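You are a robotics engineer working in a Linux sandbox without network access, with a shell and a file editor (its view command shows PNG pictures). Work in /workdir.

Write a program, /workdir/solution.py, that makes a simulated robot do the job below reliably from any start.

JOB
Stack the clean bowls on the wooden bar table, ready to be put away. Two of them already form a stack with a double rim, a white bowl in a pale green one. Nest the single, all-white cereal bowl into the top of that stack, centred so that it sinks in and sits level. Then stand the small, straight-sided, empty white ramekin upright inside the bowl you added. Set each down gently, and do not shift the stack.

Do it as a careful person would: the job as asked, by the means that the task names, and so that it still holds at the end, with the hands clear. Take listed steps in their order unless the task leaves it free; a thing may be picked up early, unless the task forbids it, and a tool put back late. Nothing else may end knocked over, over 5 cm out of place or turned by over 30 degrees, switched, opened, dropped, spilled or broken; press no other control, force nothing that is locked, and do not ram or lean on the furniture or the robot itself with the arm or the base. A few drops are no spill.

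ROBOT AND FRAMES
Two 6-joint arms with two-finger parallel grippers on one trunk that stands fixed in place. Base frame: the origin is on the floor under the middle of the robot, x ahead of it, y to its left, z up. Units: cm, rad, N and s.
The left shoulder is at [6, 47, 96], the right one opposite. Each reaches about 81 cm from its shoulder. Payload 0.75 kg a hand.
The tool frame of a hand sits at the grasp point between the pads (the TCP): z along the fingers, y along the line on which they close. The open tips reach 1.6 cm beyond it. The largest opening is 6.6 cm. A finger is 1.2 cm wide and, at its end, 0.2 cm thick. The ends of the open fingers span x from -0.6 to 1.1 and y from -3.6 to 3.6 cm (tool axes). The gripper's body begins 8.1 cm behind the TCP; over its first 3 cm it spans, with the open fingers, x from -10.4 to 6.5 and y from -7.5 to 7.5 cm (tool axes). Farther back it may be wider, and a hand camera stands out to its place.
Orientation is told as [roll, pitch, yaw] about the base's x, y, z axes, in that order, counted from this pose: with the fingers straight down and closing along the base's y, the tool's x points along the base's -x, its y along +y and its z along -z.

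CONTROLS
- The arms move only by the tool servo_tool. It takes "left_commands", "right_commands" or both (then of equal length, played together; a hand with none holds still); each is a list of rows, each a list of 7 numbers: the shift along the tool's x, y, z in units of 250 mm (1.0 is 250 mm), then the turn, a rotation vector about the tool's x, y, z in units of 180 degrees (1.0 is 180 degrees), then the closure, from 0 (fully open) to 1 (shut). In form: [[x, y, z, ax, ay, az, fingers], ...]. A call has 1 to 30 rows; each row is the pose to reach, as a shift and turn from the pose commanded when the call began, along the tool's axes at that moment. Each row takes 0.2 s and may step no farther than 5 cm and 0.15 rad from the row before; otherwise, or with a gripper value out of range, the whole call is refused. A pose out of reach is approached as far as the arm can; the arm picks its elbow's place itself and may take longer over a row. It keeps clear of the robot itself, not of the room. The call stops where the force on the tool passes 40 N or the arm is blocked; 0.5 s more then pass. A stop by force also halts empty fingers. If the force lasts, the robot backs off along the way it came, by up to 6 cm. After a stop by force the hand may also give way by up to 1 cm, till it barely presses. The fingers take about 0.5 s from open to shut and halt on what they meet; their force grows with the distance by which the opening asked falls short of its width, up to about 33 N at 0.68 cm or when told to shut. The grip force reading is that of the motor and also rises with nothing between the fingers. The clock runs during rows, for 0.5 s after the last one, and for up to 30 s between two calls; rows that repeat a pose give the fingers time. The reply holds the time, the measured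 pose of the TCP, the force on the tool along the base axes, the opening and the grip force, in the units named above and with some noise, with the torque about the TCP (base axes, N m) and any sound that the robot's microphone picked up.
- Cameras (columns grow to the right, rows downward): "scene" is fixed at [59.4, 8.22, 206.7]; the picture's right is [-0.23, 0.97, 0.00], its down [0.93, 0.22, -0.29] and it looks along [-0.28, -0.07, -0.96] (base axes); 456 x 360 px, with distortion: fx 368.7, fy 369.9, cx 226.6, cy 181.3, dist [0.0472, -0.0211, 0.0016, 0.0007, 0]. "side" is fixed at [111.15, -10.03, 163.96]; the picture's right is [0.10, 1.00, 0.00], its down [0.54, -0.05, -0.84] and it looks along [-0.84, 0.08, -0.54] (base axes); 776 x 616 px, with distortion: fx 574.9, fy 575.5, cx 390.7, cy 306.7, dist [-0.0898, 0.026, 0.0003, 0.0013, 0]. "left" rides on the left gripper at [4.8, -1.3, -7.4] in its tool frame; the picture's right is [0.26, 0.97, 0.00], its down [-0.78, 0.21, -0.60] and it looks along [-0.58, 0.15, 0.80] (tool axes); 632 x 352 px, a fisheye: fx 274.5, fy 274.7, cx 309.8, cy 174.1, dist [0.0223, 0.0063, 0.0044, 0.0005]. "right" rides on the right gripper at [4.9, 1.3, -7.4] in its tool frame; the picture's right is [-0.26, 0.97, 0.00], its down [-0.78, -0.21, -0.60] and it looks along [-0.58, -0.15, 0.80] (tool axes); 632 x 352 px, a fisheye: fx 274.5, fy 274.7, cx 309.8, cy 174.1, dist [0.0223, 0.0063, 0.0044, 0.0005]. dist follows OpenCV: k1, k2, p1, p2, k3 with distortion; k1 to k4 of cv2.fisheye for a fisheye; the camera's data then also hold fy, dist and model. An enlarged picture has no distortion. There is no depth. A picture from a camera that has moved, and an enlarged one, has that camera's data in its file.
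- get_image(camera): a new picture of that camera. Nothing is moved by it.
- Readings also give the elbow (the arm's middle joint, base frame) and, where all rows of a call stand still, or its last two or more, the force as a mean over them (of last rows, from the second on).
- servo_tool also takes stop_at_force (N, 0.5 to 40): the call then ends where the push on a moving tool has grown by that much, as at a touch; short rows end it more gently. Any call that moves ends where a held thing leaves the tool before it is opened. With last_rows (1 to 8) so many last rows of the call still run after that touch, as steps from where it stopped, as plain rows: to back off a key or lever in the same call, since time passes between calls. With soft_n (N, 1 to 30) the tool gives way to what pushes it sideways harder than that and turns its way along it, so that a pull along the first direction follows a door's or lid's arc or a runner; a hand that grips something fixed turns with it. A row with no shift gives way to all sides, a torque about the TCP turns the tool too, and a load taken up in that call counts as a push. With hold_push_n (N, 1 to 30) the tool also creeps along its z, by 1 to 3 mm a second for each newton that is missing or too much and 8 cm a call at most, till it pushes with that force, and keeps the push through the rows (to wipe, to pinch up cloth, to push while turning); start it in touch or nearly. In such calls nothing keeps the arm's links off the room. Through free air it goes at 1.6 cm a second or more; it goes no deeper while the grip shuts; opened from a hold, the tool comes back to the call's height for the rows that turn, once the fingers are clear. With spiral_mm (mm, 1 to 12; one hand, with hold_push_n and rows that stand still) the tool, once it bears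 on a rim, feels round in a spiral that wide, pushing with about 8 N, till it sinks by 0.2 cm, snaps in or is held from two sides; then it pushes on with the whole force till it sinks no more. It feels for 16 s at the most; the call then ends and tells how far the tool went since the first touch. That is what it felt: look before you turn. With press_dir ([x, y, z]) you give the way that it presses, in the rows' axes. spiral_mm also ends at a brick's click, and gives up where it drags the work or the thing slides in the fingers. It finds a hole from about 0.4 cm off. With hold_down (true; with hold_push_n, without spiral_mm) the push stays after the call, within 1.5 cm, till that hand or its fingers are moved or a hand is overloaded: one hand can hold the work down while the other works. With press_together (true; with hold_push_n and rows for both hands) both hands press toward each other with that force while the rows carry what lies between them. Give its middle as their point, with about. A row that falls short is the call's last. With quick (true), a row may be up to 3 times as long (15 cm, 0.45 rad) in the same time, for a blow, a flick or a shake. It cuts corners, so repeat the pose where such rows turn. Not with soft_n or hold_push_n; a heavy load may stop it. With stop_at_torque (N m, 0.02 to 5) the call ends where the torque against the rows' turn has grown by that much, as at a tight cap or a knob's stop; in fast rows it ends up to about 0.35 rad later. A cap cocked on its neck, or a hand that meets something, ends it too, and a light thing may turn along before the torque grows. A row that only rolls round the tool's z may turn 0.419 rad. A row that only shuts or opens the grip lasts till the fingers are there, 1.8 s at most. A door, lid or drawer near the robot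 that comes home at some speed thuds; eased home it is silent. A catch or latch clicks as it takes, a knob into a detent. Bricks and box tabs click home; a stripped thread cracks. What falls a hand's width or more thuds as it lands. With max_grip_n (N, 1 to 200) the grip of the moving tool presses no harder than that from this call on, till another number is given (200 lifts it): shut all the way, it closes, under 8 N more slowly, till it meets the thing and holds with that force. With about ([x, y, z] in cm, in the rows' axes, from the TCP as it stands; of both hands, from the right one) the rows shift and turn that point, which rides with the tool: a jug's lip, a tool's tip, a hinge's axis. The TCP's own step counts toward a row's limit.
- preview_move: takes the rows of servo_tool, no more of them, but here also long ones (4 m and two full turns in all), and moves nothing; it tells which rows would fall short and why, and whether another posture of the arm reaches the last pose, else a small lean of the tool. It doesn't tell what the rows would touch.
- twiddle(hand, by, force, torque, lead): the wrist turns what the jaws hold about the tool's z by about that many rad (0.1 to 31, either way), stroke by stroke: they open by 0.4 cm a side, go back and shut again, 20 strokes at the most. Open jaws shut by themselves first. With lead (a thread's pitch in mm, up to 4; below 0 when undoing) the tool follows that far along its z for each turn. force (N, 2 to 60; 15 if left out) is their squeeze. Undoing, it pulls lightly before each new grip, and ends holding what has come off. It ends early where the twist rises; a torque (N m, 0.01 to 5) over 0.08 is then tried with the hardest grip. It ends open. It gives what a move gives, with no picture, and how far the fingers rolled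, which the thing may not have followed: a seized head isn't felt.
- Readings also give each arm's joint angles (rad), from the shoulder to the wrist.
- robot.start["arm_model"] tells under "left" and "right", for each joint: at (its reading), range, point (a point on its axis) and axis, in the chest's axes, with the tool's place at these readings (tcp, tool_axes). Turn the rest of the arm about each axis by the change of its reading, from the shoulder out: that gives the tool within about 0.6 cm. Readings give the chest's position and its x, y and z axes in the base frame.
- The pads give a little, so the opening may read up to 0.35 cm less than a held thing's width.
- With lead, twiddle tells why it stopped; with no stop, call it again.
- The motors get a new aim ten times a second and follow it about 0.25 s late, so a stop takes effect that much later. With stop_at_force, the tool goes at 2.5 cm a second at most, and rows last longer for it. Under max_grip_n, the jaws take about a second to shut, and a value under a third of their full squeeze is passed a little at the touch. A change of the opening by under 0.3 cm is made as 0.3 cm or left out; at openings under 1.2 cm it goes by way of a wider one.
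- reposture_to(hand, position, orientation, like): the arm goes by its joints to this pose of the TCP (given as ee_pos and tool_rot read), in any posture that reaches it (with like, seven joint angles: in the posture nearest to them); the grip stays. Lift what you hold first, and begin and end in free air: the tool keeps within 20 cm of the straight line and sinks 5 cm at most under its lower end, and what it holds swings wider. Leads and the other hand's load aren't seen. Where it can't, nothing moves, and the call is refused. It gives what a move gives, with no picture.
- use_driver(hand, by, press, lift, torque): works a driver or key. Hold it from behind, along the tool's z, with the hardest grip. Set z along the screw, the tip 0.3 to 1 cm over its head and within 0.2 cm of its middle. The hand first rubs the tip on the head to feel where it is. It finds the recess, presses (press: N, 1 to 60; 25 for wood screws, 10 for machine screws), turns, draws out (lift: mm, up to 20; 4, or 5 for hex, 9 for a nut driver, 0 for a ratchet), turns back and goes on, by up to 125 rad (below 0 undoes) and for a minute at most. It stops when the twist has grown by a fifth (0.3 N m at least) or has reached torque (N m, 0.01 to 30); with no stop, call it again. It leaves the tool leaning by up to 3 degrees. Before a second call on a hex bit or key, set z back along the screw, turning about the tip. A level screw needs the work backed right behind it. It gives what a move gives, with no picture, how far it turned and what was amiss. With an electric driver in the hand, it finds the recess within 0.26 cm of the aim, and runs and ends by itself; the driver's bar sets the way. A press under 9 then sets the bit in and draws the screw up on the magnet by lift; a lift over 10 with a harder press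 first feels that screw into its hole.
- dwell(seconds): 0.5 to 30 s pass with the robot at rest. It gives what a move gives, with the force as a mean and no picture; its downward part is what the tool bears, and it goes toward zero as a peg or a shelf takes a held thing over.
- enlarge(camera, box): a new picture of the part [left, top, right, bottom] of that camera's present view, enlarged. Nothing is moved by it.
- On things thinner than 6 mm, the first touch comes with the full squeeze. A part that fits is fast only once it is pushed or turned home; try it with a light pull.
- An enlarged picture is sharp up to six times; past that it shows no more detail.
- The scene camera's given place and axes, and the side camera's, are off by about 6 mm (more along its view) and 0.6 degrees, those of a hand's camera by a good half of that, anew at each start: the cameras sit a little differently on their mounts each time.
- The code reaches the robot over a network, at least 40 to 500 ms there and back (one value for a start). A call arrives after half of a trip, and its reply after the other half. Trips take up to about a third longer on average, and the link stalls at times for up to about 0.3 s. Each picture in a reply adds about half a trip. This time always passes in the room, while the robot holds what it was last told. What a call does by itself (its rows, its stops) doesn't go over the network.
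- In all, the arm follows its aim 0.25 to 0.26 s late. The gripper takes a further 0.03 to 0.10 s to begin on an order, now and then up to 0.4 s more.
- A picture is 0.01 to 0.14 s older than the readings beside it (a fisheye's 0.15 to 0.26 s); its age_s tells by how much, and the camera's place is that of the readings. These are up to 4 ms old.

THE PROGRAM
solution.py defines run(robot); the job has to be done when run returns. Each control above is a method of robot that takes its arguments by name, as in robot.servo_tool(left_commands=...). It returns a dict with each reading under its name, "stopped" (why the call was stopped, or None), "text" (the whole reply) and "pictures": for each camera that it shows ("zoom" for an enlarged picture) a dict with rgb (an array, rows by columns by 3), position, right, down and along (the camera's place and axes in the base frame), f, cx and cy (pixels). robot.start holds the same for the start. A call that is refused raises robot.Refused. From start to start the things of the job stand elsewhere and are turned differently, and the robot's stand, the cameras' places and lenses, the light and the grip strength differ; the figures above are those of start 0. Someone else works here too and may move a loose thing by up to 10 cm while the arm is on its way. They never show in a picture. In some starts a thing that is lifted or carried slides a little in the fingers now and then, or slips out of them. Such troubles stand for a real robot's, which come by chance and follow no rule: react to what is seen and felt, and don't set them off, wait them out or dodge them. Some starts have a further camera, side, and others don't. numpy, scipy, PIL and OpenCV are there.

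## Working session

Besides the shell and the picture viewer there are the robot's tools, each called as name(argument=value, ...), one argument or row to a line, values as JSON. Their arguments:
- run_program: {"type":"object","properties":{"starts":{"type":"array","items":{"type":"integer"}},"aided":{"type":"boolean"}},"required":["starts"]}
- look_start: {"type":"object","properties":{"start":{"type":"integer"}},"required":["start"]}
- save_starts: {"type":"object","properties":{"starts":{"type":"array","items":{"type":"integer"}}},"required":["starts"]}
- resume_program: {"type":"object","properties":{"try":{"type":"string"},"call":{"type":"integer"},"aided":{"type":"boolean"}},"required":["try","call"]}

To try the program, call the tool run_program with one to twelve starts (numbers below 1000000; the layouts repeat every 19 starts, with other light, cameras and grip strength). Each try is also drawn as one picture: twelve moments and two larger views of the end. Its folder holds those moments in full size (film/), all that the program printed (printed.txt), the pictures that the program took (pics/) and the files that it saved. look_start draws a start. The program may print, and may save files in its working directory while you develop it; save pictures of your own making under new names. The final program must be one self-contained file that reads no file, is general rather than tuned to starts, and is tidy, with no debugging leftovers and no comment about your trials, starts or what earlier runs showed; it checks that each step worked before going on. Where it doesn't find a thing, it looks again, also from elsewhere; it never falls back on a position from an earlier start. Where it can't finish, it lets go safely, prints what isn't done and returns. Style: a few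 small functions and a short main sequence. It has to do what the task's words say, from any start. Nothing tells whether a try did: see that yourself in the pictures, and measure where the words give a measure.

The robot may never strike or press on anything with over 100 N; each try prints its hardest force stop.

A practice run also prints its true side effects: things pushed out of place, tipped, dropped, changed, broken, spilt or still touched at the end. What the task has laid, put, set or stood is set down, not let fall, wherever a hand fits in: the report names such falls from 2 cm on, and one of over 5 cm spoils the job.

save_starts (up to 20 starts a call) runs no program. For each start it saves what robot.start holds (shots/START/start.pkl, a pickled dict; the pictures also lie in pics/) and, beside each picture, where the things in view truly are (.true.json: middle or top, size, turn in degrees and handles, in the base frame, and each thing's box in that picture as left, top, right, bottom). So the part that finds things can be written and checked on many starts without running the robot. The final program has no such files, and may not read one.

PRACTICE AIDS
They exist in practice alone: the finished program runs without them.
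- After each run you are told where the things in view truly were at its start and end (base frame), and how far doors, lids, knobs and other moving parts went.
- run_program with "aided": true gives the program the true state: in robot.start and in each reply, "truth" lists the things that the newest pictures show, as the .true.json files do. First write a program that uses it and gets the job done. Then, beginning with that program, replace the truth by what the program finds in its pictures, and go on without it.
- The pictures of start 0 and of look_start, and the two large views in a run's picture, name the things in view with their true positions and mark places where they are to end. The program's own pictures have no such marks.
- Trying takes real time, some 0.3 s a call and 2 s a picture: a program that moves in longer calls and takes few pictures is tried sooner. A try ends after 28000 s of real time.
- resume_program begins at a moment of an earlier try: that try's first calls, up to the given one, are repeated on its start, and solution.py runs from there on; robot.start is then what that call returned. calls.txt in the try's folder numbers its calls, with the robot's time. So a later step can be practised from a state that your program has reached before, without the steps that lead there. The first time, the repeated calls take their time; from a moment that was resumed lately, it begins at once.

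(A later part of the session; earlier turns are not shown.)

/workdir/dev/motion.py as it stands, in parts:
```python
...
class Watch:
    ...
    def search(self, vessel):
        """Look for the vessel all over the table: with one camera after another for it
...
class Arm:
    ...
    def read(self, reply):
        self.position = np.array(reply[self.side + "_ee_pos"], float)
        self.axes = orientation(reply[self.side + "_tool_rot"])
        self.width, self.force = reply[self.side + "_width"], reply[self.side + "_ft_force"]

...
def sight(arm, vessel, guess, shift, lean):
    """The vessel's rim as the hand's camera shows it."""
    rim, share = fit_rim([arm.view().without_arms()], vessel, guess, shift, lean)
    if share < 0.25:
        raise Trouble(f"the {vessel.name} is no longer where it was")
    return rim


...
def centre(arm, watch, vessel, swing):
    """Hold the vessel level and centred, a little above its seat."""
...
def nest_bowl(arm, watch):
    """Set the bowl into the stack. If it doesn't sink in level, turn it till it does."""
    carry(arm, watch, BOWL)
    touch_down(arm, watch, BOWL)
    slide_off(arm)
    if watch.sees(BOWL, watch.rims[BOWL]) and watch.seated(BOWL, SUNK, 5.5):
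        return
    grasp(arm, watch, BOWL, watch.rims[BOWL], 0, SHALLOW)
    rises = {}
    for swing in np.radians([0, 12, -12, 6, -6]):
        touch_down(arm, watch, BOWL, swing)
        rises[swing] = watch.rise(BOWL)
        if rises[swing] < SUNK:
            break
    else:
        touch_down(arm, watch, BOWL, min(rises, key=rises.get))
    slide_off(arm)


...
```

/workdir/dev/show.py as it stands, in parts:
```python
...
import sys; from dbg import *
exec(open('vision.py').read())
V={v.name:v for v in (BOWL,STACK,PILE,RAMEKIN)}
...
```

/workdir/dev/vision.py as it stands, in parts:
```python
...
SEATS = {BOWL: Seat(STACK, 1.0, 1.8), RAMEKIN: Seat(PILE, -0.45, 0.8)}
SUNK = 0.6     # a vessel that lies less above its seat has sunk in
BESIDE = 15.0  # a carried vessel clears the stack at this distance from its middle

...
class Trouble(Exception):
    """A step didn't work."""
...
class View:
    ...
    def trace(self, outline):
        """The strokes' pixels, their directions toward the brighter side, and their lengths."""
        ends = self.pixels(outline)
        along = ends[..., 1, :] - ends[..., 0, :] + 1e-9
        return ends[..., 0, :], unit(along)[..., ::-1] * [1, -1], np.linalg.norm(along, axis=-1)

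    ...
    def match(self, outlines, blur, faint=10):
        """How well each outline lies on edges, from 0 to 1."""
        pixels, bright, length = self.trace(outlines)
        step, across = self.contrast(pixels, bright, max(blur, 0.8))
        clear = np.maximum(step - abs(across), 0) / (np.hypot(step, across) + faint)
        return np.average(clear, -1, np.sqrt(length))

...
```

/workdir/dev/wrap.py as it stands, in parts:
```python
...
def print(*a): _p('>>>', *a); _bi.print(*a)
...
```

```bash
cd /workdir/runs/030_start207; grep -v "outline\[" trace.txt | grep -v " lower \| hoist " | cut -c1-200 | sed -n 1,70p; cd /workdir/dev; python3 summ.py 030
```

```text
  fit[search] stack sc#2 c[ 50.92  11.66 107.14] n[ 0.02 -0.  ] dg0.2 share 0.98 [0.98] | true [51.0, 12.0, 104.0] t0 y90.0 err [-0.13 -0.33  0.04] 
  fit[search] bowl sc#4 c[ 39.77   0.81 106.48] n[0. 0.] dg0.9 share 0.20 [0.2] | true [39.2, 0.8, 104.5] t41 y-93.0 err [ 0.56  0.01 -1.12] 
  fit[search] bowl sc#5 c[ 34.82  30.23 104.38] n[0. 0.] dg2.0 share 0.12 [0.12] | true [39.2, 0.8, 104.5] t41 y-93.0 err [-4.38 29.42 -3.22] 
  fit[search] bowl sc#6 c[ 34.55 -23.35 106.11] n[-0.  0.] dg0.2 share 0.12 [0.12] | true [39.2, 0.8, 104.5] t41 y-93.0 err [ -4.65 -24.15  -1.49] 
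  fit[search] bowl si#8 c[ 35.14  -0.49 104.48] n[ 0.01 -0.01] dg2.3 share 0.13 [0.12] | true [39.2, 0.8, 104.5] t41 y-93.0 err [-4.08 -1.26 -3.12] 
  fit[search] bowl si#9 c[ 35.82 -17.86 106.36] n[0. 0.] dg0.4 share 0.12 [0.14] | true [39.2, 0.8, 104.5] t41 y-93.0 err [ -3.39 -18.67  -1.24] 
  fit[search] bowl si#10 c[ 36.28  27.16 107.77] n[-0.01  0.01] dg1.6 share 0.07 [0.07] | true [39.2, 0.8, 104.5] t41 y-93.0 err [-2.9  26.34  0.17] 
  fit[search] bowl sc,si#12 c[ 40.33  -0.7  107.74] n[ 0.39 -0.52] dg1.2 share 0.64 [0.63 0.37] | true [39.2, 0.8, 104.5] t41 y-93.0 err [-0.09  0.11  0.89] 
  fit[search] ramekin sc#14 c[ 33.45   7.   104.23] n[0.02 0.01] dg0.1 share 0.78 [0.78] | true [33.6, 7.0, 102.1] t0 y-164.0 err [-0.2  -0.02  0.01] 
#15 t84.8 set_up n3 d[ 0.05  0.03 -0.42] r1 p[29.28, -19.97, 140.81] F[-1.6, 1.5, -6.6] w6.6 g0.1 q6 2.384 
  fit[true_up] stack sc#17 c[ 50.99  11.78 106.94] n[ 0. -0.] dg0.2 share 0.93 [0.94] | true [51.0, 12.0, 104.0] t0 y90.0 err [-0.01 -0.22 -0.16] 
  fit[true_up] stack si#19 c[ 50.93  12.74 108.17] n[0. 0.] dg1.5 share 0.72 [0.72] | true [51.0, 12.0, 104.0] t0 y90.0 err [-0.07  0.74  1.07] 
  fit[true_up] stack ri#21 c[ 50.7   10.99 107.71] n[-0.  0.] dg0.9 share 0.43 [0.42] | true [51.0, 12.0, 104.0] t0 y90.0 err [-0.3  -1.01  0.61] 
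  swing 50 pitch 0
#22 t93.0 pick n18 d[  1.3  -46.93  -0.47] r93 p[28.58, 0.51, 117.28] F[-5.4, 23.1, -16.8] w6.6 g0.1 q6 2.716 
  fit[pick] bowl le#23 c[ 42.33  -0.13 101.01] n[ 0.16 -0.25] dg5.6 share 0.29 [0.29] | true [39.2, 0.8, 104.5] t41 y-93.0 err [ 2.62 -0.16 -6.45] 
#24 t97.0 pick n11 d[-1.81  0.36 12.12] r12 p[34.69, -0.48, 106.67] F[-11.4, 26.0, -11.8] w6.6 g0.0 q6 2.639 
  fit[grasp] bowl le#25 c[ 42.    -0.64 101.04] n[ 0.15 -0.25] dg0.6 share 0.13 [0.13] | true [39.2, 0.8, 104.5] t41 y-93.0 err [ 2.33 -0.66 -6.42] 
>>> Looking again: the bowl is no longer where it was.
#33 t107.2 withdraw n1 d[0. 0. 0.] r0 p[34.69, -0.25, 107.72] F[8.2, -18.8, 5.9] w6.6 g0.1 q6 2.634 
#37 t112.5 withdraw n6 d[-0.   0.  -3.5] r4 p[33.19, 0.23, 112.06] F[6.8, -17.2, 4.7] w6.6 g0.1 q6 2.667 
#38 t114.3 withdraw n6 d[-5.89  0.22 -8.8 ] r0 p[29.11, 7.21, 119.46] F[7.5, -19.9, 13.3] w6.6 g0.0 q6 2.662 
#39 t115.1 withdraw n1 d[0. 0. 0.] r0 p[29.1, 7.22, 119.45] F[8.3, -19.1, 13.2] w6.6 g0.0 q6 2.662 
#40 t119.1 withdraw n17 d[-39.92  -0.08  -1.75] r93 p[29.9, 47.67, 116.44] F[1.0, -1.3, 4.6] w6.6 g0.1 q6 -0.049 
  fit[locate] bowl sc,si,ri#43 c[ 50.96  11.61 107.23] n[-0.   -0.01] dg1.9 share 0.98 [0.97 0.69 0.42] | true [39.2, 0.8, 104.5] t41 y-93.0 err [11.77 10.83 -0.37] sage [51.0, 12.0, 104.0] y90.0
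  fit[locate] stack sc,si,ri#46 c[ 50.94  11.61 107.24] n[-0.   -0.01] dg0.1 share 0.90 [0.91 0.51 0.44] | true [51.0, 12.0, 104.0] t0 y90.0 err [-0.05 -0.37  0.14] sage [51.0, 12.0, 104.0] y90.0
  fit[search] bowl sc#48 c[ 40.     0.95 106.92] n[ 0.01 -0.  ] dg1.3 share 0.28 [0.27] | true [39.2, 0.8, 104.5] t41 y-93.0 err [ 0.77  0.15 -0.68] 
  fit[search] bowl sc#49 c[ 35.02  30.03 104.71] n[0. 0.] dg1.6 share 0.12 [0.12] | true [39.2, 0.8, 104.5] t41 y-93.0 err [-4.18 29.22 -2.89] 
  fit[search] bowl sc#50 c[ 35.75 -22.77 109.08] n[0.01 0.  ] dg3.1 share 0.16 [0.16] | true [39.2, 0.8, 104.5] t41 y-93.0 err [ -3.48 -23.58   1.48] 
  fit[search] bowl si#52 c[ 34.58  -0.74 104.54] n[ 0.01 -0.02] dg2.4 share 0.14 [0.14] | true [39.2, 0.8, 104.5] t41 y-93.0 err [-4.66 -1.47 -3.06] 
  fit[search] bowl si#53 c[ 35.34 -17.66 106.78] n[-0.    0.01] dg0.8 share 0.12 [0.12] | true [39.2, 0.8, 104.5] t41 y-93.0 err [ -3.85 -18.48  -0.82] 
  fit[search] bowl si#54 c[ 40.67  -1.85 106.83] n[ 0.01 -0.01] dg1.2 share 0.19 [0.17] | true [39.2, 0.8, 104.5] t41 y-93.0 err [ 1.45 -2.64 -0.77] 
  fit[search] bowl ri#56 c[ 36.83  -0.79 107.09] n[-0. -0.] dg1.7 share 0.12 [0.13] | true [39.2, 0.8, 104.5] t41 y-93.0 err [-2.36 -1.59 -0.51] 
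  fit[search] bowl ri#57 c[ 19.89  38.28 105.01] n[0.01 0.01] dg1.8 share 0.27 [0.26] | true [39.2, 0.8, 104.5] t41 y-93.0 err [-19.34  37.45  -2.59] 
  fit[search] bowl ri#58 c[ 49.07 -25.21 106.68] n[0.01 0.  ] dg1.1 share 0.19 [0.19] | true [39.2, 0.8, 104.5] t41 y-93.0 err [  9.84 -26.01  -0.92] 
  fit[search] bowl sc,si,ri#61 c[ 40.37  -0.57 107.55] n[ 0.41 -0.5 ] dg1.1 share 0.90 [0.47 0.9  0.03] | true [39.2, 0.8, 104.5] t41 y-93.0 err [-0.11  0.18  0.69] 
  swing 0 pitch 33
#62 t133.9 pick n18 d[ -9.98 -45.52  -5.82] r49 p[39.05, 5.57, 122.14] F[-3.2, 6.8, -4.8] w6.6 g0.0 q6 1.48  left hand out of reach, approached as far as the arm can: row 16 (row 16: the arm is stretc
  fit[pick] bowl le#63 c[ 40.24  -0.87 107.23] n[ 0.42 -0.49] dg0.5 share 0.63 [0.63] | true [39.2, 0.8, 104.5] t41 y-93.0 err [-0.25 -0.14  0.36] 
#64 t136.7 pick n7 d[2.07 2.3  5.59] r5 p[38.15, 2.95, 114.71] F[17.9, -23.3, 16.8] w6.6 g0.0 q6 1.538 
  fit[grasp] bowl le#65 c[ 40.27  -0.75 107.14] n[ 0.41 -0.5 ] dg0.1 share 0.62 [0.62] | true [39.2, 0.8, 104.5] t41 y-93.0 err [-0.22 -0.01  0.27] 
#66 t138.6 grasp n4 d[0.01 1.87 0.55] r6 p[37.07, 4.26, 114.02] F[-7.9, 11.1, -13.9] w6.6 g0.0 q6 1.552 
  fit[grasp] bowl le#67 c[ 40.31  -0.75 107.12] n[ 0.41 -0.5 ] dg0.0 share 0.62 [0.62] | true [39.2, 0.8, 104.5] t41 y-93.0 err [-0.18 -0.02  0.25] 
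  fit[grasp] bowl le#78 c[ 40.37  -0.7  107.06] n[ 0.41 -0.49] dg0.1 share 0.55 [0.55] | true [39.2, 0.8, 104.5] t41 y-93.0 err [-0.1   0.03  0.18] 
#79 t153.8 take n4 d[0. 0. 0.] r0 p[37.25, 4.04, 111.25] F[7.0, -7.6, 0.2] w0.36 g21.8 q6 1.552 
#85 t161.3 take n5 d[ 0.08 -0.75 -1.85] r0 p[36.43, 5.07, 116.28] F[-14.4, 18.8, -20.1] w0.36 g22.1 q6 1.552 
  fit[take] bowl sc,si,ri#88 c[ 41.15  -0.35 115.53] n[ 0.39 -0.04] dg3.1 share 0.71 [0.71 0.02 0.03] | true [40.8, -0.4, 112.7] t8 y-77.0 err [-0.87  0.19 -0.02] 
#89 t166.3 carry n6 d[-0.34  0.82  1.84] r23 p[37.11, 4.62, 112.57] F[11.3, -18.8, 5.9] w0.36 g22.3 q6 1.702 
  fit[carry] bowl sc,si,ri#92 c[ 41.83  -0.59 114.44] n[-0.27  0.08] dg0.7 share 0.88 [0.88 0.71 0.03] | true [42.6, -0.8, 111.0] t16 y-77.0 err [ 0.06 -0.05  0.46] 
#93 t170.9 carry n13 d[-12.98   3.18  -1.91] r22 p[44.08, 16.07, 117.04] F[-16.0, 13.7, -18.3] w0.36 g22.3 q6 1.593 
  fit[carry] bowl sc,si,ri#96 c[ 50.19  11.82 116.74] n[0.06 0.1 ] dg0.8 share 0.74 [0.74 0.53 0.22] | true [50.0, 11.9, 113.5] t5 y-62.0 err [ 0.   -0.38  0.16] 
  fit[carry] stack sc,si,ri#99 c[ 50.91  11.69 106.75] n[ 0.01 -0.01] dg0.5 share 0.44 [0.44 0.29 0.12] | true [51.0, 12.0, 104.0] t0 y90.0 err [-0.11 -0.27 -0.35] 
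#100 t175.8 centre n6 d[0.05 1.02 3.8 ] r7 p[45.03, 15.72, 112.83] F[7.5, -7.1, 7.2] w0.36 g22.2 q6 1.613 
  fit[centre] bowl sc,si,ri#103 c[ 51.14  11.48 112.51] n[ 0.01 -0.01] dg0.1 share 0.62 [0.57 0.62 0.23] | true [51.1, 11.9, 109.3] t1 y-62.0 err [ 0.02 -0.38  0.11] 
#104 t178.3 centre n4 d[0.37 0.94 1.47] r1 p[45.13, 15.54, 110.05] F[15.2, -15.7, 7.2] w0.36 g21.9 q6 1.632 
  fit[centre] bowl sc,si,ri#107 c[ 51.15  11.39 109.7 ] n[-0.01 -0.  ] dg0.1 share 0.63 [0.63 0.45 0.28] | true [51.2, 11.7, 106.5] t1 y-62.0 err [-0.02 -0.3   0.1 ] 
#108 t181.0 centre n3 d[-0.23 -0.2  -1.19] r1 p[44.81, 15.73, 110.45] F[-0.3, 0.4, -11.7] w0.36 g22.1 q6 1.632 
  fit[centre] bowl sc,si,ri#111 c[ 50.89  11.61 110.02] n[ 0.01 -0.01] dg0.0 share 0.59 [0.58 0.49 0.27] | true [50.9, 11.9, 106.8] t1 y-62.0 err [-0.03 -0.28  0.12] 
#112 t183.3 centre n3 d[-0.18 -0.32 -0.66] r0 p[44.82, 15.75, 111.51] F[-1.5, 1.6, -11.8] w0.36 g21.9 q6 1.628 
  fit[centre] bowl sc,si,ri#115 c[ 50.93  11.6  111.16] n[ 0.01 -0.  ] dg0.0 share 0.57 [0.47 0.57 0.29] | true [50.9, 11.9, 107.9] t1 y-61.0 err [-0.   -0.29  0.16] 
  fit[touch_down] bowl sc,si,ri#137 c[ 50.99  11.7  108.84] n[-0.03  0.03] dg0.1 share 0.58 [0.57 0.34 0.35] | true [51.1, 11.9, 105.6] t2 y-61.0 err [-0.01 -0.28  0.14] sage [51.0, 12.0, 104.1] y90.0
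#138 t210.9 slide_off n1 d[0. 0. 0.] r0 p[44.91, 15.81, 108.95] F[0.1, 0.0, 0.2] w0.72 g0.1 q6 1.662 
#142 t215.2 slide_off n1 d[0. 0. 0.] r0 p[44.69, 15.99, 109.91] F[6.2, -5.6, -0.8] w2.43 g0.0 q6 1.655 
  fit[nest_bowl] bowl sc,si,ri#145 c[ 50.97  11.66 108.65] n[-0.02  0.03] dg0.2 share 0.85 [0.86 0.54 0.06] | true [51.1, 12.0, 105.5] t1 y-60.0 err [-0.07 -0.43  0.05] sage [51.0, 12.0, 104.1] y90.0
#149 t221.4 withdraw n1 d[0. 0. 0.] r0 p[44.42, 16.24, 110.97] F[4.9, -6.5, -2.0] w2.43 g0.1 q6 1.655 
#153 t226.9 withdraw n6 d[ 0.   0.  -3.5] r0 p[42.53, 17.3, 114.92] F[1.3, -0.2, -7.8] w2.43 g0.1 q6 1.655 
#154 t228.5 withdraw n5 d[-0.99  5.05 -7.36] r0 p[36.25, 22.33, 119.81] F[10.5, -8.9, 9.3] w2.43 g0.3 q6 1.655 
#155 t230.3 withdraw n1 d[0. 0. 0.] r0 p[36.22, 22.38, 119.85] F[1.6, -2.9, 3.6] w6.57 g0.1 q6 1.655 
#156 t233.3 withdraw n12 d[-15.    20.48  -4.11] r59 p[29.99, 47.27, 115.87] F[7.5, -0.7, 8.4] w6.57 g0.0 q6 -0.03 
  fit[locate] bowl sc,si,ri#159 c[ 50.98  11.7  108.75] n[-0.02  0.02] dg0.5 share 0.75 [0.74 0.43 0.27] | true [51.1, 12.0, 105.5] t1 y-60.0 err [-0.06 -0.36  0.15] sage [51.0, 12.0, 104.1] y90.0
== 030_start207 t376.2 grip 22.7
   #24 t97.0 pick >>> Looking again: the bowl is no longer where it was.
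 loc b#43 z7.2 t1 s.98 | z4.5 t41 y-93 [51.0,12.0,104.0]y90
 loc s#46 z7.2 t1 s.90 | z4.0 t0 y90 [51.0,12.0,104.0]y90
 tak b#88 z15.5 t22 s.71 | z12.7 t8 y-77 
 tou b#137 z8.8 t2 s.58 | z5.6 t2 y-61 [51.0,12.0]y90
 nes b#145 z8.7 t2 s.85 | z5.5 t1 y-60 [51.0,12.0]y90
 loc b#159 z8.8 t2 s.75 | z5.5 t1 y-60 [51.0,12.0]y90
 sta s#218 z8.7 t3 s.68 | z5.5 t1 y-60 [51.0,12.0]y90
 tou r#248 z8.2 t2 s.60 | z5.9 t1 y-144 [51.0,12.0]y90
 sta r#252 z8.2 t2 s.59 | z5.9 t2 y-144 [50.9,12.0]y90
 loc r#268 z8.2 t2 s.86 | z5.9 t1 y-145 [50.9,11.9]y88
```

View /workdir/runs/030_start207/film.png

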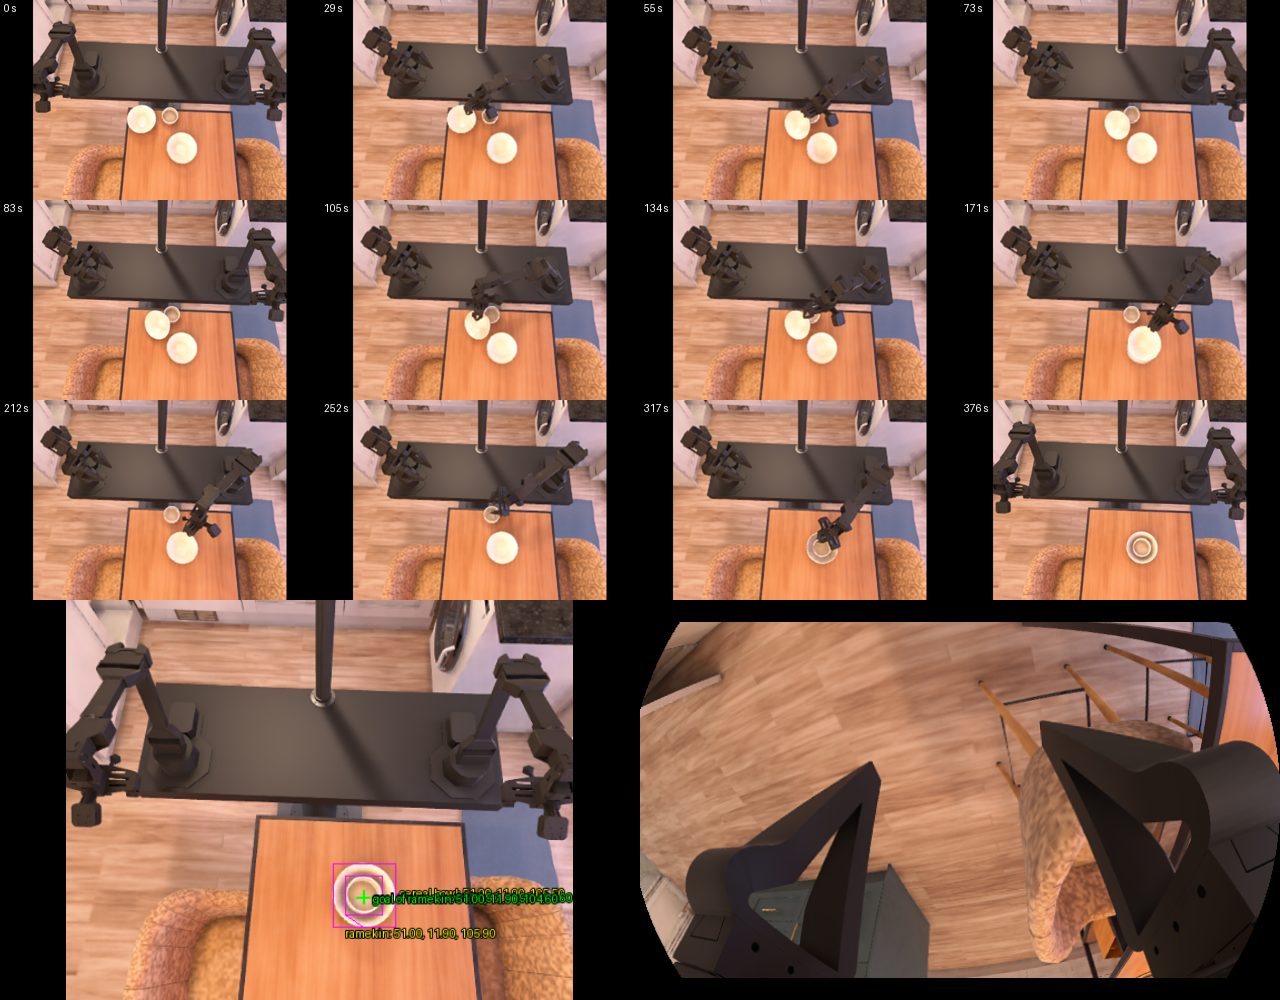

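```bash
cd /workdir/runs; python3 - <<'E'
import glob,re,numpy as np
rows=[]
for d in sorted(glob.glob('0[12]*_start*')+glob.glob('030*')):
    if int(d[:3])<17: continue
    try: L=open(d+'/trace.txt').read().split('\n')
    except: continue
    for l in L:
        m=re.match(r'  fit\[pick\] (\w+) (\S+) c\[(.*?)\] n\[(.*?)\] dg(\S+) share (\S+).*err \[(.*?)\]',l)
        if m:
            e=np.array(m[7].split(),float); rows.append((d,m[1],float(m[6]),float(m[5]),*e))
import collections
a=np.array([r[2:] for r in rows]); print(len(a), np.percentile(a[:,4],[0,2,10,50,90,98,100]), np.percentile(a[:,0],[0,2,10,50]))
for r in rows:
    if r[2]<0.42 or abs(r[6])>2: print(r)
print()
for d in sorted(glob.glob('0[12]*_start*')+glob.glob('030*')):
    if int(d[:3])<20: continue
    try: L=open(d+'/trace.txt').read().split('\n')
    except: continue
    st=None; out=[]
    for l in L:
        m=re.match(r'  fit\[(\w+)\] (.+?) (\S+)#(\d+) c\[(.*?)\] n\[(.*?)\] dg(\S+) share (\S+)',l)
        if not m: continue
        c=np.array(m[5].split(),float); t=re.search(r'true \[(.*?)\] t(\S+)',l)
        if m[2]=='stack' and m[1]=='locate': st=c[2]
        if m[2]=='bowl' and m[1] in('nest_bowl','locate') and t and float(t[1].split(',')[2])>104.8:
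            out.append(f"{m[1][0]} {c[2]-(st or 107.1)-1:.2f}/{float(t[1].split(',')[2])-105.1:.1f} t{t[2]}")
    print(d,'NOSIDE' if any('NOSIDE' in l for l in L[:3]) else '',' | '.join(out))
E
```

```text
320 [-6.45   -1.3224 -0.863   0.03    0.641   0.9906  6.69  ] [0.04 0.29 0.4  0.63]
('020_start31', 'bowl', 0.41, 0.4, np.float64(-0.12), np.float64(-0.11), np.float64(-0.86))
('020_start31', 'bowl', 0.38, 0.0, np.float64(-0.13), np.float64(-0.09), np.float64(-0.83))
('020_start31', 'bowl', 0.4, 0.1, np.float64(-0.22), np.float64(-0.07), np.float64(-0.61))
('020_start31', 'ramekin', 0.29, 2.1, np.float64(1.64), np.float64(-1.14), np.float64(-2.24))
('020_start31', 'ramekin', 0.25, 2.0, np.float64(-0.35), np.float64(-0.83), np.float64(0.42))
('020_start33', 'bowl', 0.04, 1.1, np.float64(-7.44), np.float64(-5.04), np.float64(-0.57))
('020_start34', 'ramekin', 0.07, 2.0, np.float64(-5.04), np.float64(4.86), np.float64(0.52))
('021_start28', 'bowl', 0.17, 3.9, np.float64(-0.33), np.float64(-1.43), np.float64(-1.97))
('021_start35', 'bowl', 0.32, 4.3, np.float64(-3.35), np.float64(0.1), np.float64(0.07))
('021_start35', 'bowl', 0.29, 2.4, np.float64(-3.55), np.float64(-0.25), np.float64(0.26))
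('022_start37', 'ramekin', 0.14, 2.2, np.float64(-3.8), np.float64(-0.04), np.float64(1.13))
('022_start39', 'bowl', 0.06, 1.7, np.float64(7.92), np.float64(-0.24), np.float64(0.4))
('022_start40', 'bowl', 0.4, 0.5, np.float64(-0.36), np.float64(0.22), np.float64(0.39))
('022_start40', 'bowl', 0.39, 0.4, np.float64(-0.44), np.float64(0.14), np.float64(0.5))
('022_start40', 'bowl', 0.4, 0.4, np.float64(-0.72), np.float64(-0.08), np.float64(0.78))
('022_start40', 'bowl', 0.39, 0.3, np.float64(-0.49), np.float64(0.13), np.float64(0.5))
('022_start40', 'bowl', 0.39, 0.1, np.float64(-0.68), np.float64(0.03), np.float64(0.66))
('022_start40', 'bowl', 0.4, 0.4, np.float64(-0.34), np.float64(0.21), np.float64(0.36))
('022_start40', 'bowl', 0.41, 0.5, np.float64(-0.77), np.float64(-0.08), np.float64(0.8))
('022_start40', 'bowl', 0.39, 0.2, np.float64(-0.6), np.float64(0.0), np.float64(0.68))
('022_start40', 'bowl', 0.41, 0.2, np.float64(-0.63), np.float64(0.02), np.float64(0.63))
('022_start40', 'bowl', 0.4, 0.2, np.float64(-0.41), np.float64(0.14), np.float64(0.48))
('022_start40', 'bowl', 0.41, 0.3, np.float64(-0.64), np.float64(-0.0), np.float64(0.69))
('022_start40', 'bowl', 0.38, 0.4, np.float64(-0.33), np.float64(0.23), np.float64(0.35))
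('022_start40', 'bowl', 0.37, 0.4, np.float64(-0.41), np.float64(0.18), np.float64(0.4))
('022_start40', 'bowl', 0.4, 0.2, np.float64(-0.68), np.float64(-0.01), np.float64(0.71))
('022_start40', 'bowl', 0.37, 0.1, np.float64(-0.55), np.float64(0.02), np.float64(0.64))
('022_start40', 'bowl', 0.4, 0.1, np.float64(-0.59), np.float64(0.08), np.float64(0.6))
('022_start40', 'bowl', 0.39, 0.2, np.float64(-0.39), np.float64(0.2), np.float64(0.43))
('022_start40', 'bowl', 0.38, 0.4, np.float64(-0.51), np.float64(0.09), np.float64(0.53))
('022_start40', 'bowl', 0.36, 0.2, np.float64(-0.41), np.float64(0.2), np.float64(0.4))
('022_start40', 'bowl', 0.39, 0.2, np.float64(-0.61), np.float64(0.04), np.float64(0.61))
('022_start40', 'bowl', 0.41, 0.3, np.float64(-0.34), np.float64(0.24), np.float64(0.36))
('022_start40', 'bowl', 0.38, 0.3, np.float64(-0.39), np.float64(0.19), np.float64(0.42))
('022_start40', 'bowl', 0.4, 0.5, np.float64(-0.75), np.float64(-0.04), np.float64(0.75))
('022_start40', 'bowl', 0.4, 0.4, np.float64(-0.43), np.float64(0.14), np.float64(0.43))
('023_start49', 'ramekin', 0.33, 7.0, np.float64(-2.58), np.float64(2.11), np.float64(6.37))
('023_start49', 'ramekin', 0.35, 7.3, np.float64(-2.63), np.float64(2.32), np.float64(6.69))
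('023_start49', 'ramekin', 0.31, 6.8, np.float64(-2.49), np.float64(2.05), np.float64(6.24))
('023_start49', 'ramekin', 0.29, 6.8, np.float64(-2.45), np.float64(2.05), np.float64(6.18))
('030_start207', 'bowl', 0.29, 5.6, np.float64(2.62), np.float64(-0.16), np.float64(-6.45))

020_start24  l 0.05/0.0 t0
020_start28  l 0.05/0.0 t0
020_start31  l -0.52/1.8 t30 | l 0.02/0.0 t0
020_start33  l 0.36/0.2 t4
020_start34  l 0.54/0.5 t4
020_start35  l 0.43/0.3 t1
021_start28  n 0.05/0.0 t0 | l 0.09/0.0 t0
021_start31  n 0.60/0.6 t1 | l 0.60/0.6 t1
021_start33  n 0.14/0.0 t0 | l 0.13/0.0 t0
021_start35  n 0.28/0.2 t3 | l 0.28/0.2 t3
022_start36  n 0.77/0.7 t2 | l 0.05/0.0 t0
022_start37  n 0.06/0.0 t0 | l 0.07/0.0 t0
022_start38  n 0.84/0.7 t1 | l 0.10/0.0 t0
022_start39  n 0.78/0.7 t1 | l 0.13/0.0 t1
022_start40  n 0.36/0.3 t5 | l 1.01/1.1 t19 | l 1.01/1.1 t19 | l 1.01/1.1 t19 | l 1.01/1.1 t19 | l 1.01/1.1 t19 | l 1.01/1.1 t19
022_start48 NOSIDE n 0.00/0.0 t0 | l -0.01/0.0 t0
022_start49 NOSIDE n 0.92/0.8 t3 | l 0.13/0.0 t0
022_start51 NOSIDE n 0.24/0.1 t2 | l 0.25/0.1 t2
023_start38  n 0.09/0.0 t0 | l 0.08/0.0 t0
023_start40  n 0.89/0.8 t2 | l 0.08/0.0 t0
023_start48 NOSIDE n 0.07/0.0 t0 | l 0.06/0.0 t0
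023_start49 NOSIDE n 0.88/0.8 t7 | l 0.39/0.3 t4
023_start52  n 0.06/0.0 t0 | l 0.09/0.0 t0
023_start53  n 0.07/0.0 t0 | l 0.07/0.0 t0
024_start49 NOSIDE n 0.11/0.0 t0 | l 0.12/0.0 t0
024_start54 NOSIDE n 0.15/0.1 t2 | l 0.15/0.1 t2
024_start55 NOSIDE n 0.06/0.0 t0 | l 0.09/0.0 t0
024_start56 NOSIDE n 0.89/0.8 t3 | l 0.25/0.2 t3
024_start58 NOSIDE n 0.12/0.0 t0 | l 0.09/0.0 t0
024_start59 NOSIDE n 0.09/0.0 t1 | l 0.09/0.0 t1
024_start60 NOSIDE n 0.28/0.2 t4 | l 0.28/0.2 t4
025_start49 NOSIDE n 0.10/0.0 t0 | l 0.12/0.0 t0
025_start56 NOSIDE n 0.11/0.0 t0 | l 0.09/0.0 t0
025_start61 NOSIDE n 0.15/0.0 t1 | l 0.12/0.0 t0
025_start62 NOSIDE n 0.68/0.6 t4 | l 0.32/0.2 t4
025_start63 NOSIDE n 0.31/0.2 t3 | l 0.32/0.2 t3
025_start64 NOSIDE n 0.91/0.8 t4 | l 0.26/0.2 t3
027_start200  n 0.12/0.0 t1 | l 0.12/0.0 t1
027_start207  n 0.96/0.9 t6 | l 0.09/0.0 t1
028_start200  
029_start200  l 0.04/0.0 t0
030_start207  n 0.41/0.4 t1 | l 0.51/0.4 t1
```

```bash
cd /workdir/runs; python3 - <<'E'
import glob,re,numpy as np
for d in sorted(glob.glob('0[12]*_start*')+glob.glob('030*')):
    if int(d[:3])<22: continue
    try: L=open(d+'/trace.txt').read().split('\n')
    except: continue
    out=[]
    for l in L:
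        m=re.match(r'  fit\[(\w+)\] (.+?) (\S+)#(\d+) c\[(.*?)\] n\[(.*?)\] dg(\S+) share (\S+)',l)
        if not m: continue
        c=np.array(m[5].split(),float); t=re.search(r'true \[(.*?)\] t(\S+) y(\S+)',l); s=re.search(r'sage .* y(\S+)',l)
        if m[2]=='bowl' and m[1] in('nest_bowl','locate','touch_down') and t and float(t[1].split(',')[2])>104.8:
            out.append(f"{m[1][0]} {c[2]-108.1:.2f} t{t[2]} y{(float(t[3])-float(s[1]))%360 if s else -1:.0f}")
    print(d[:3],d[9:],' | '.join(out))
E
```

```text
022 36 t 1.41 t1 y203 | n 0.77 t2 y204 | t 0.25 t1 y217 | l 0.05 t0 y216
022 37 t 1.03 t1 y33 | n 0.06 t0 y36 | l 0.07 t0 y36
022 38 t 1.28 t1 y14 | n 0.84 t1 y14 | t 0.83 t1 y23 | t 0.12 t0 y0 | l 0.10 t0 y0
022 39 t 1.23 t1 y21 | n 0.78 t1 y23 | t 0.46 t1 y36 | l 0.13 t1 y36
022 40 t 1.09 t2 y208 | n 0.36 t5 y216 | l 1.01 t19 y216 | l 1.01 t19 y216 | l 1.01 t19 y216 | l 1.01 t19 y216 | l 1.01 t19 y216 | l 1.01 t19 y216
022 48 t 1.00 t1 y28 | n 0.00 t0 y36 | l -0.01 t0 y-1
022 49 t 1.21 t1 y22 | n 0.92 t3 y23 | t 0.61 t2 y37 | l 0.13 t0 y36
022 51 t 0.53 t1 y320 | n 0.24 t2 y324 | l 0.25 t2 y324
023 38 t 0.54 t2 y6 | n 0.09 t0 y0 | l 0.08 t0 y0
023 40 t 0.89 t2 y196 | n 0.89 t2 y196 | t 0.86 t1 y195 | t 0.43 t1 y179 | l 0.08 t0 y180
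023 48 t 1.09 t2 y7 | n 0.07 t0 y0 | l 0.06 t0 y-1
023 49 t 1.24 t1 y24 | n 0.88 t7 y28 | t 1.01 t1 y45 | t 1.02 t1 y23 | t 0.80 t1 y40 | t 0.98 t1 y28 | t 0.85 t1 y34 | l 0.39 t4 y36
023 52 t 0.92 t2 y288 | n 0.06 t0 y288 | l 0.09 t0 y288
023 53 t 1.25 t1 y27 | n 0.07 t0 y36 | l 0.07 t0 y36
024 49 t 1.14 t1 y26 | n 0.11 t0 y36 | l 0.12 t0 y36
024 54 t 0.66 t2 y355 | n 0.15 t2 y0 | l 0.15 t2 y0
024 55 t 0.55 t2 y178 | n 0.06 t0 y180 | l 0.09 t0 y180
024 56 t 1.14 t1 y20 | n 0.89 t3 y20 | t 0.74 t2 y43 | t 0.75 t2 y29 | t 0.71 t1 y44 | t 0.68 t2 y32 | t 0.38 t1 y38 | l 0.25 t3 y36
024 58 t 1.07 t1 y2 | n 0.12 t0 y0 | l 0.09 t0 y0
024 59 t 0.92 t0 y183 | n 0.16 t1 y180 | l 0.16 t1 y180
024 60 t 0.67 t1 y4 | n 0.28 t4 y0 | l 0.28 t4 y0
025 49 t 1.29 t1 y25 | n 0.10 t0 y36 | l 0.12 t0 y36
025 56 t 1.05 t1 y33 | n 0.11 t0 y36 | l 0.09 t0 y36
025 61 t 1.19 t1 y9 | n 0.15 t1 y0 | l 0.12 t0 y0
025 62 t 1.13 t1 y26 | n 0.65 t4 y30 | t 0.83 t1 y49 | t 0.77 t1 y24 | t 0.63 t1 y40 | t 0.65 t0 y29 | t 0.54 t2 y36 | l 0.29 t4 y36
025 63 t 0.75 t0 y176 | n 0.31 t3 y180 | l 0.32 t3 y180
025 64 t 1.37 t0 y309 | n 0.97 t4 y311 | t 0.95 t1 y331 | t 0.88 t1 y308 | t 0.50 t1 y324 | l 0.32 t3 y324
027 200 t 1.13 t1 y27 | n 0.12 t1 y36 | l 0.12 t1 y-1
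027 207 t 1.23 t0 y200 | n 0.96 t6 y202 | t 0.61 t3 y215 | t 0.76 t0 y226 | t 0.72 t1 y205 | t 0.58 t2 y220 | l 0.09 t1 y216
028 200 
029 200 l 0.04 t0 y-1
030 207 t 0.74 t2 y209 | n 0.55 t1 y210 | l 0.65 t1 y210
```

```bash
cd /workdir/runs; python3 - <<'E'
import glob,re,numpy as np
out=[]
for d in sorted(glob.glob('0[12]*_start*')+glob.glob('030*')):
    if int(d[:3])<22: continue
    try: L=open(d+'/trace.txt').read().split('\n')
    except: continue
    p=None
    for l in L:
        m=re.match(r'  fit\[(\w+)\] (.+?) (\S+)#(\d+) c\[(.*?)\] n\[(.*?)\] dg(\S+) share (\S+)',l)
        if not m: continue
        c=np.array(m[5].split(),float); n=np.degrees(np.linalg.norm(np.array(m[6].split(),float))); t=re.search(r'true \[(.*?)\] t(\S+) y(\S+)',l)
        if m[2]=='stack of three' and m[1]=='stand_ramekin': p=c[2]
        if m[2]=='ramekin' and m[1]=='stand_ramekin': out.append(f"{c[2]-p+0.45:.2f}/{n:.0f}/{t[2] if t else ''}")
print(' '.join(out))
E
cd /workdir/dev; python3 - <<'E'
v=open('vision.py').read()
v=v.replace("""SUNK = 0.6     # a vessel that lies less above its seat has sunk in
""","""SUNK = 0.4     # a vessel that lies less above its seat has sunk in
SINKING = 0.6  # the same, while the fingers still hold it
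""")
open('vision.py','w').write(v)
s=open('motion.py').read()
s=s.replace("if rises[swing] < SUNK:","if rises[swing] < SINKING:")
s=s.replace("""    if share < 0.25:
        raise Trouble(f"the {vessel.name} is no longer""","""    if share < 0.25 or abs(rim.centre[2] - guess.centre[2]) > 3:
        raise Trouble(f"the {vessel.name} is no longer""")
open('motion.py','w').write(s)
E
diff motion_026.py motion.py; diff vision_026.py vision.py
```

```text
45,46c45,51
<         self.lookouts = [Lookout(robot, camera, 0) for camera in ("scene", "side")
<                          if camera in robot.start["pictures"]]
---
>         self.robot, self.arm = robot, arm
>         self.set_up()
> 
>     def set_up(self):
>         """Post the resting hand, find the vessels and make the cameras agree on them."""
>         self.lookouts = [Lookout(self.robot, camera, 0) for camera in ("scene", "side")
>                          if camera in self.robot.start["pictures"]]
50,51c55,56
<         arm.move(POST, orientation(POST_TURN))
<         self.lookouts.append(Lookout(robot, arm.side, 0.13))
---
>         self.arm.move(POST, orientation(POST_TURN))
>         self.lookouts.append(Lookout(self.robot, self.arm.side, 0.13))
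54,55c59,60
<         if not self.lookouts:
<             raise Trouble("no camera has a clear view of the stack")
---
>         if len(self.lookouts) < 2:
>             raise Trouble("too few cameras have a clear view of the stack")
64c69,70
<         """Look for the vessel all over the table, with one camera after another."""
---
>         """Look for the vessel all over the table: with one camera after another for it
>         standing, then with all of them for it lying aslant."""
65a72
>         doubtful = []
72a80,84
>                     doubtful.append(place)
>         for place in doubtful:
>             rim = self.find(vessel, Rim(place + UP, UP), 3.0, 0.65, least=0.6)
>             if rim is not None:
>                 return rim
271c283
<     if share < 0.25:
---
>     if share < 0.25 or abs(rim.centre[2] - guess.centre[2]) > 3:
391c403
<         if rises[swing] < SUNK:
---
>         if rises[swing] < SINKING:
441a454,471
> def fetch(arm, watch):
>     """With the resting hand, set the bowl down on the robot's side of the stack."""
>     watch.lookouts = [lookout for lookout in watch.lookouts if lookout.camera != arm.side]
>     place = np.r_[watch.seat(BOWL)[:2] + [-8, -19.5], TABLE + BOWL.height]
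>     with suppress(Trouble):
>         arm.move(*arm.home)
>         pick(arm, watch, BOWL)
>         for height in (2.5, 1.5):
>             bring(arm, BOWL, place + height * UP)
>             observe(arm, watch, BOWL, 2, 0.15)
>         if arm.lower(3.5):
>             arm.jaws(arm.width + 0.75)
>     if arm.holding():
>         put_back(arm)
>     withdraw(arm)
>     watch.set_up()
> 
> 
444c474,477
<     for _ in range(6):
---
>     for _ in range(7):
>         if vessel is BOWL and gap(watch.rims[BOWL].centre, arm.shoulder) > FAR:
>             fetch(watch.arm, watch)
>             continue
30c30,31
< SUNK = 0.6     # a vessel that lies less above its seat has sunk in
---
> SUNK = 0.4     # a vessel that lies less above its seat has sunk in
> SINKING = 0.6  # the same, while the fingers still hold it
43a45
> FAR = 72.5    # the farthest from the shoulder that a bowl can be takenTraceback (most recent call last):
  File "<stdin>", line 13, in <module>
TypeError: unsupported operand type(s) for -: 'float' and 'NoneType'
```

```bash
cd /workdir/runs; python3 - <<'E'
import glob,re,numpy as np
out=[]
for d in sorted(glob.glob('0[12]*_start*')+glob.glob('030*')):
    if int(d[:3])<22: continue
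    try: L=open(d+'/trace.txt').read().split('\n')
    except: continue
    p=None
    for l in L:
        m=re.match(r'  fit\[(\w+)\] (.+?) (\S+)#(\d+) c\[(.*?)\] n\[(.*?)\] dg(\S+) share (\S+)',l)
        if not m: continue
        c=np.array(m[5].split(),float); n=np.degrees(np.linalg.norm(np.array(m[6].split(),float))); t=re.search(r'true \[(.*?)\] t(\S+) y(\S+)',l)
        if m[2]=='stack of three' and m[1]=='stand_ramekin': p=c[2]
        if m[2]=='ramekin' and m[1]=='stand_ramekin' and p: out.append(f"{c[2]-p+0.45:.2f}/{n:.0f}/{t[2] if t else ''}")
print(' '.join(out))
E
```

```text
-0.39/2/3 -0.30/1/2 -0.12/2/3 -0.12/5/4 -0.20/5/5 -0.35/0/1 -0.06/7/7 -0.02/5/5 0.05/2/2 0.04/1/0 -0.04/2/2
```

```bash
cd /workdir/dev; cp vision.py vision_031.py; cp motion.py motion_031.py; cat vision.py motion.py > ../solution.py; cp ../solution.py solution_031.py; python3 -m pyflakes ../solution.py 2>/dev/null; python3 -c "import ast;ast.parse(open('/workdir/solution.py').read())"; awk 'length>100' ../solution.py; wc -l ../solution.py
```

```text
739 ../solution.py
```

run_program(
  starts=[210,211,212,213,214,215,216,217,218,219],
)

```text
start 210: the program ran to its end; ended at 304 s after 215 calls; force stops 0; side effects: none; picture: runs/031_start210/film.png
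truly, at the start (base frame, cm): cereal bowl middle [50.0, -3.0, 103.1], turned 90.0 degrees; pantry bowl top [56.0, 17.0, 100.5], turned 90.0 degrees; ramekin middle [40.5, 11.0, 102.1], turned -17.0 degrees; sage bowl middle [56.0, 17.0, 104.0], turned 90.0 degrees; cereal bowl middle [56.0, 17.0, 103.1], turned 90.0 degrees
truly, at the end (base frame, cm): cereal bowl middle [55.6, 17.1, 105.1], turned 89.0 degrees; pantry bowl top [55.6, 17.1, 100.5], turned 89.0 degrees; ramekin middle [55.6, 17.2, 105.5], turned -3.0 degrees; sage bowl middle [55.6, 17.1, 104.1], turned 89.0 degrees; cereal bowl middle [55.6, 17.1, 103.1], turned 89.0 degrees
The bowl is nested in the stack, and the ramekin stands in it.

start 211: the program ran to its end; ended at 495 s after 445 calls; force stops 0; side effects: none; picture: runs/031_start211/film.png
truly, at the start (base frame, cm): cereal bowl middle [35.8, -6.3, 103.1], turned -95.0 degrees; pantry bowl top [51.0, 17.0, 100.5], turned 90.0 degrees; ramekin middle [33.9, 11.5, 102.1], turned 63.0 degrees; sage bowl middle [51.0, 17.0, 104.0], turned 90.0 degrees; cereal bowl middle [51.0, 17.0, 103.1], turned 90.0 degrees
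truly, at the end (base frame, cm): cereal bowl middle [50.9, 16.8, 105.1], turned -61.0 degrees; pantry bowl top [50.9, 16.8, 100.5], turned 83.0 degrees; ramekin middle [50.8, 16.9, 105.5], turned 76.0 degrees; sage bowl middle [50.9, 16.8, 104.1], turned 83.0 degrees; cereal bowl middle [50.9, 16.8, 103.1], turned 83.0 degrees
The bowl is nested in the stack, and the ramekin stands in it.

start 212: the program ran to its end; ended at 255 s after 213 calls; force stops 0; side effects: none; picture: runs/031_start212/film.png
truly, at the start (base frame, cm): cereal bowl middle [45.0, -8.0, 103.1], turned 90.0 degrees; pantry bowl top [51.0, 12.0, 100.5], turned 90.0 degrees; ramekin middle [35.5, 11.8, 102.1], turned -55.0 degrees; sage bowl middle [51.0, 12.0, 104.0], turned 90.0 degrees; cereal bowl middle [51.0, 12.0, 103.1], turned 90.0 degrees
truly, at the end (base frame, cm): cereal bowl middle [51.0, 12.0, 105.1], turned 90.0 degrees; pantry bowl top [51.0, 12.0, 100.5], turned 90.0 degrees; ramekin middle [51.0, 11.9, 105.5], turned -38.0 degrees; sage bowl middle [51.0, 12.0, 104.1], turned 90.0 degrees; cereal bowl middle [51.0, 12.0, 103.1], turned 90.0 degrees
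The bowl is nested in the stack, and the ramekin stands in it.

start 213: the program ran to its end; ended at 614 s after 506 calls; force stops 0; side effects: none; picture: runs/031_start213/film.png
truly, at the start (base frame, cm): cereal bowl middle [40.0, -13.0, 103.1], turned 90.0 degrees; pantry bowl top [46.0, 7.0, 100.5], turned 90.0 degrees; ramekin middle [30.4, 3.6, 102.1], turned -171.0 degrees; sage bowl middle [46.0, 7.0, 104.0], turned 90.0 degrees; cereal bowl middle [46.0, 7.0, 103.1], turned 90.0 degrees
truly, at the end (base frame, cm): cereal bowl middle [45.8, 6.9, 105.1], turned 43.0 degrees; pantry bowl top [45.8, 6.9, 100.5], turned 79.0 degrees; ramekin middle [45.8, 6.9, 105.5], turned -152.0 degrees
Looking again: a move was stopped: stopped in row 5 (left hand): the held thing left the tool; the commanded pose is now the measured one.
Looking again: a move was stopped: stopped in row 5 (left hand): the held thing left the tool; the commanded pose is now the measured one.
The bowl is nested in the stack, and the ramekin stands in it.

start 214: the program ran to its end; ended at 744 s after 484 calls; force stops 0; side effects: none; picture: runs/031_start214/film.png
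truly, at the start (base frame, cm): cereal bowl middle [50.0, -3.0, 103.1], turned 90.0 degrees; pantry bowl top [56.0, 17.0, 100.5], turned 90.0 degrees; ramekin middle [39.5, 14.0, 102.1], turned 0.0 degrees; sage bowl middle [56.0, 17.0, 104.0], turned 90.0 degrees; cereal bowl middle [56.0, 17.0, 103.1], turned 90.0 degrees
truly, at the end (base frame, cm): cereal bowl middle [55.8, 17.0, 105.1], turned 120.0 degrees; pantry bowl top [55.8, 17.0, 100.5], turned 85.0 degrees; ramekin middle [55.8, 17.0, 105.5], turned 6.0 degrees; sage bowl middle [55.8, 17.0, 104.1], turned 84.0 degrees; cereal bowl middle [55.8, 17.0, 103.1], turned 85.0 degrees
Looking again: the bowl is no longer where it was.
Looking again: the bowl is no longer where it was.
Looking again: the bowl is no longer where it was.
The bowl is nested in the stack, and the ramekin stands in it.

start 215: the program ran to its end; ended at 481 s after 324 calls; force stops 0; side effects: none; picture: runs/031_start215/film.png
truly, at the start (base frame, cm): cereal bowl middle [31.9, -1.8, 103.1], turned -114.0 degrees; pantry bowl top [46.0, 17.0, 100.5], turned 90.0 degrees; ramekin middle [29.3, 22.0, 102.1], turned -13.0 degrees; sage bowl middle [46.0, 17.0, 104.0], turned 90.0 degrees; cereal bowl middle [46.0, 17.0, 103.1], turned 90.0 degrees
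truly, at the end (base frame, cm): cereal bowl middle [46.4, 17.4, 105.1], turned -23.0 degrees; pantry bowl top [46.4, 17.4, 100.5], turned 85.0 degrees; ramekin middle [46.4, 17.4, 105.5], turned 3.0 degrees; sage bowl middle [46.4, 17.4, 104.1], turned 85.0 degrees; cereal bowl middle [46.4, 17.4, 103.1], turned 85.0 degrees
Looking again: a move was stopped: stopped in row 6 (left hand): the held thing left the tool; the commanded pose is now the measured one.
Looking again: a move was stopped: stopped in row 9 (left hand): the held thing left the tool; the commanded pose is now the measured one.
The bowl is nested in the stack, and the ramekin stands in it.

start 216: the program ran to its end; ended at 444 s after 361 calls; force stops 0; side effects: none; picture: runs/031_start216/film.png
truly, at the start (base frame, cm): cereal bowl middle [32.4, -10.1, 103.1], turned 20.0 degrees; pantry bowl top [46.0, 12.0, 100.5], turned 90.0 degrees; ramekin middle [29.3, 16.9, 102.1], turned -131.0 degrees; sage bowl middle [46.0, 12.0, 104.0], turned 90.0 degrees; cereal bowl middle [46.0, 12.0, 103.1], turned 90.0 degrees
truly, at the end (base frame, cm): cereal bowl middle [45.6, 12.2, 105.1], turned 52.0 degrees; pantry bowl top [45.6, 12.2, 100.5], turned 88.0 degrees; ramekin middle [45.6, 12.2, 105.5], turned -123.0 degrees; sage bowl middle [45.6, 12.2, 104.1], turned 88.0 degrees; cereal bowl middle [45.6, 12.2, 103.1], turned 88.0 degrees
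The bowl is nested in the stack, and the ramekin stands in it.

start 217: the program ran to its end; ended at 279 s after 239 calls; force stops 0; side effects: none; picture: runs/031_start217/film.png
truly, at the start (base frame, cm): cereal bowl middle [40.0, -8.0, 103.1], turned 90.0 degrees; pantry bowl top [46.0, 12.0, 100.5], turned 90.0 degrees; ramekin middle [29.9, 16.3, 102.1], turned 96.0 degrees; sage bowl middle [46.0, 12.0, 104.0], turned 90.0 degrees; cereal bowl middle [46.0, 12.0, 103.1], turned 90.0 degrees
truly, at the end (base frame, cm): cereal bowl middle [45.5, 12.0, 105.1], turned 122.0 degrees; pantry bowl top [45.5, 12.0, 100.5], turned 86.0 degrees; ramekin middle [45.6, 12.0, 105.5], turned 112.0 degrees; sage bowl middle [45.5, 12.0, 104.1], turned 86.0 degrees; cereal bowl middle [45.5, 12.0, 103.1], turned 86.0 degrees
Looking again: the ramekin is no longer where it was.
The bowl is nested in the stack, and the ramekin stands in it.

start 218: the program ran to its end; ended at 238 s after 195 calls; force stops 0; side effects: none; picture: runs/031_start218/film.png
truly, at the start (base frame, cm): cereal bowl middle [42.4, -4.2, 103.1], turned -14.0 degrees; pantry bowl top [56.0, 17.0, 100.5], turned 90.0 degrees; ramekin middle [38.4, 18.9, 102.1], turned 15.0 degrees; sage bowl middle [56.0, 17.0, 104.0], turned 90.0 degrees; cereal bowl middle [56.0, 17.0, 103.1], turned 90.0 degrees
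truly, at the end (base frame, cm): cereal bowl middle [55.6, 17.2, 105.2], turned 16.0 degrees; pantry bowl top [55.7, 17.1, 100.5], turned 88.0 degrees; ramekin middle [55.6, 17.2, 105.6], turned 27.0 degrees; sage bowl middle [55.7, 17.1, 104.1], turned 88.0 degrees; cereal bowl middle [55.7, 17.1, 103.1], turned 88.0 degrees
The bowl is nested in the stack, and the ramekin stands in it.

start 219: the program ran to its end; ended at 623 s after 453 calls; force stops 0; side effects: none; picture: runs/031_start219/film.png
truly, at the start (base frame, cm): cereal bowl middle [45.0, -13.0, 103.1], turned 90.0 degrees; pantry bowl top [51.0, 7.0, 100.5], turned 90.0 degrees; ramekin middle [33.3, 9.1, 102.1], turned -4.0 degrees
truly, at the end (base frame, cm): cereal bowl middle [51.1, 7.2, 105.1], turned 117.0 degrees; pantry bowl top [51.1, 7.2, 100.5], turned 81.0 degrees; ramekin middle [51.1, 7.2, 105.5], turned -9.0 degrees
Looking again: a move was stopped: stopped in row 5 (left hand): the held thing left the tool; the commanded pose is now the measured one.
The bowl is nested in the stack, and the ramekin stands in it.
```

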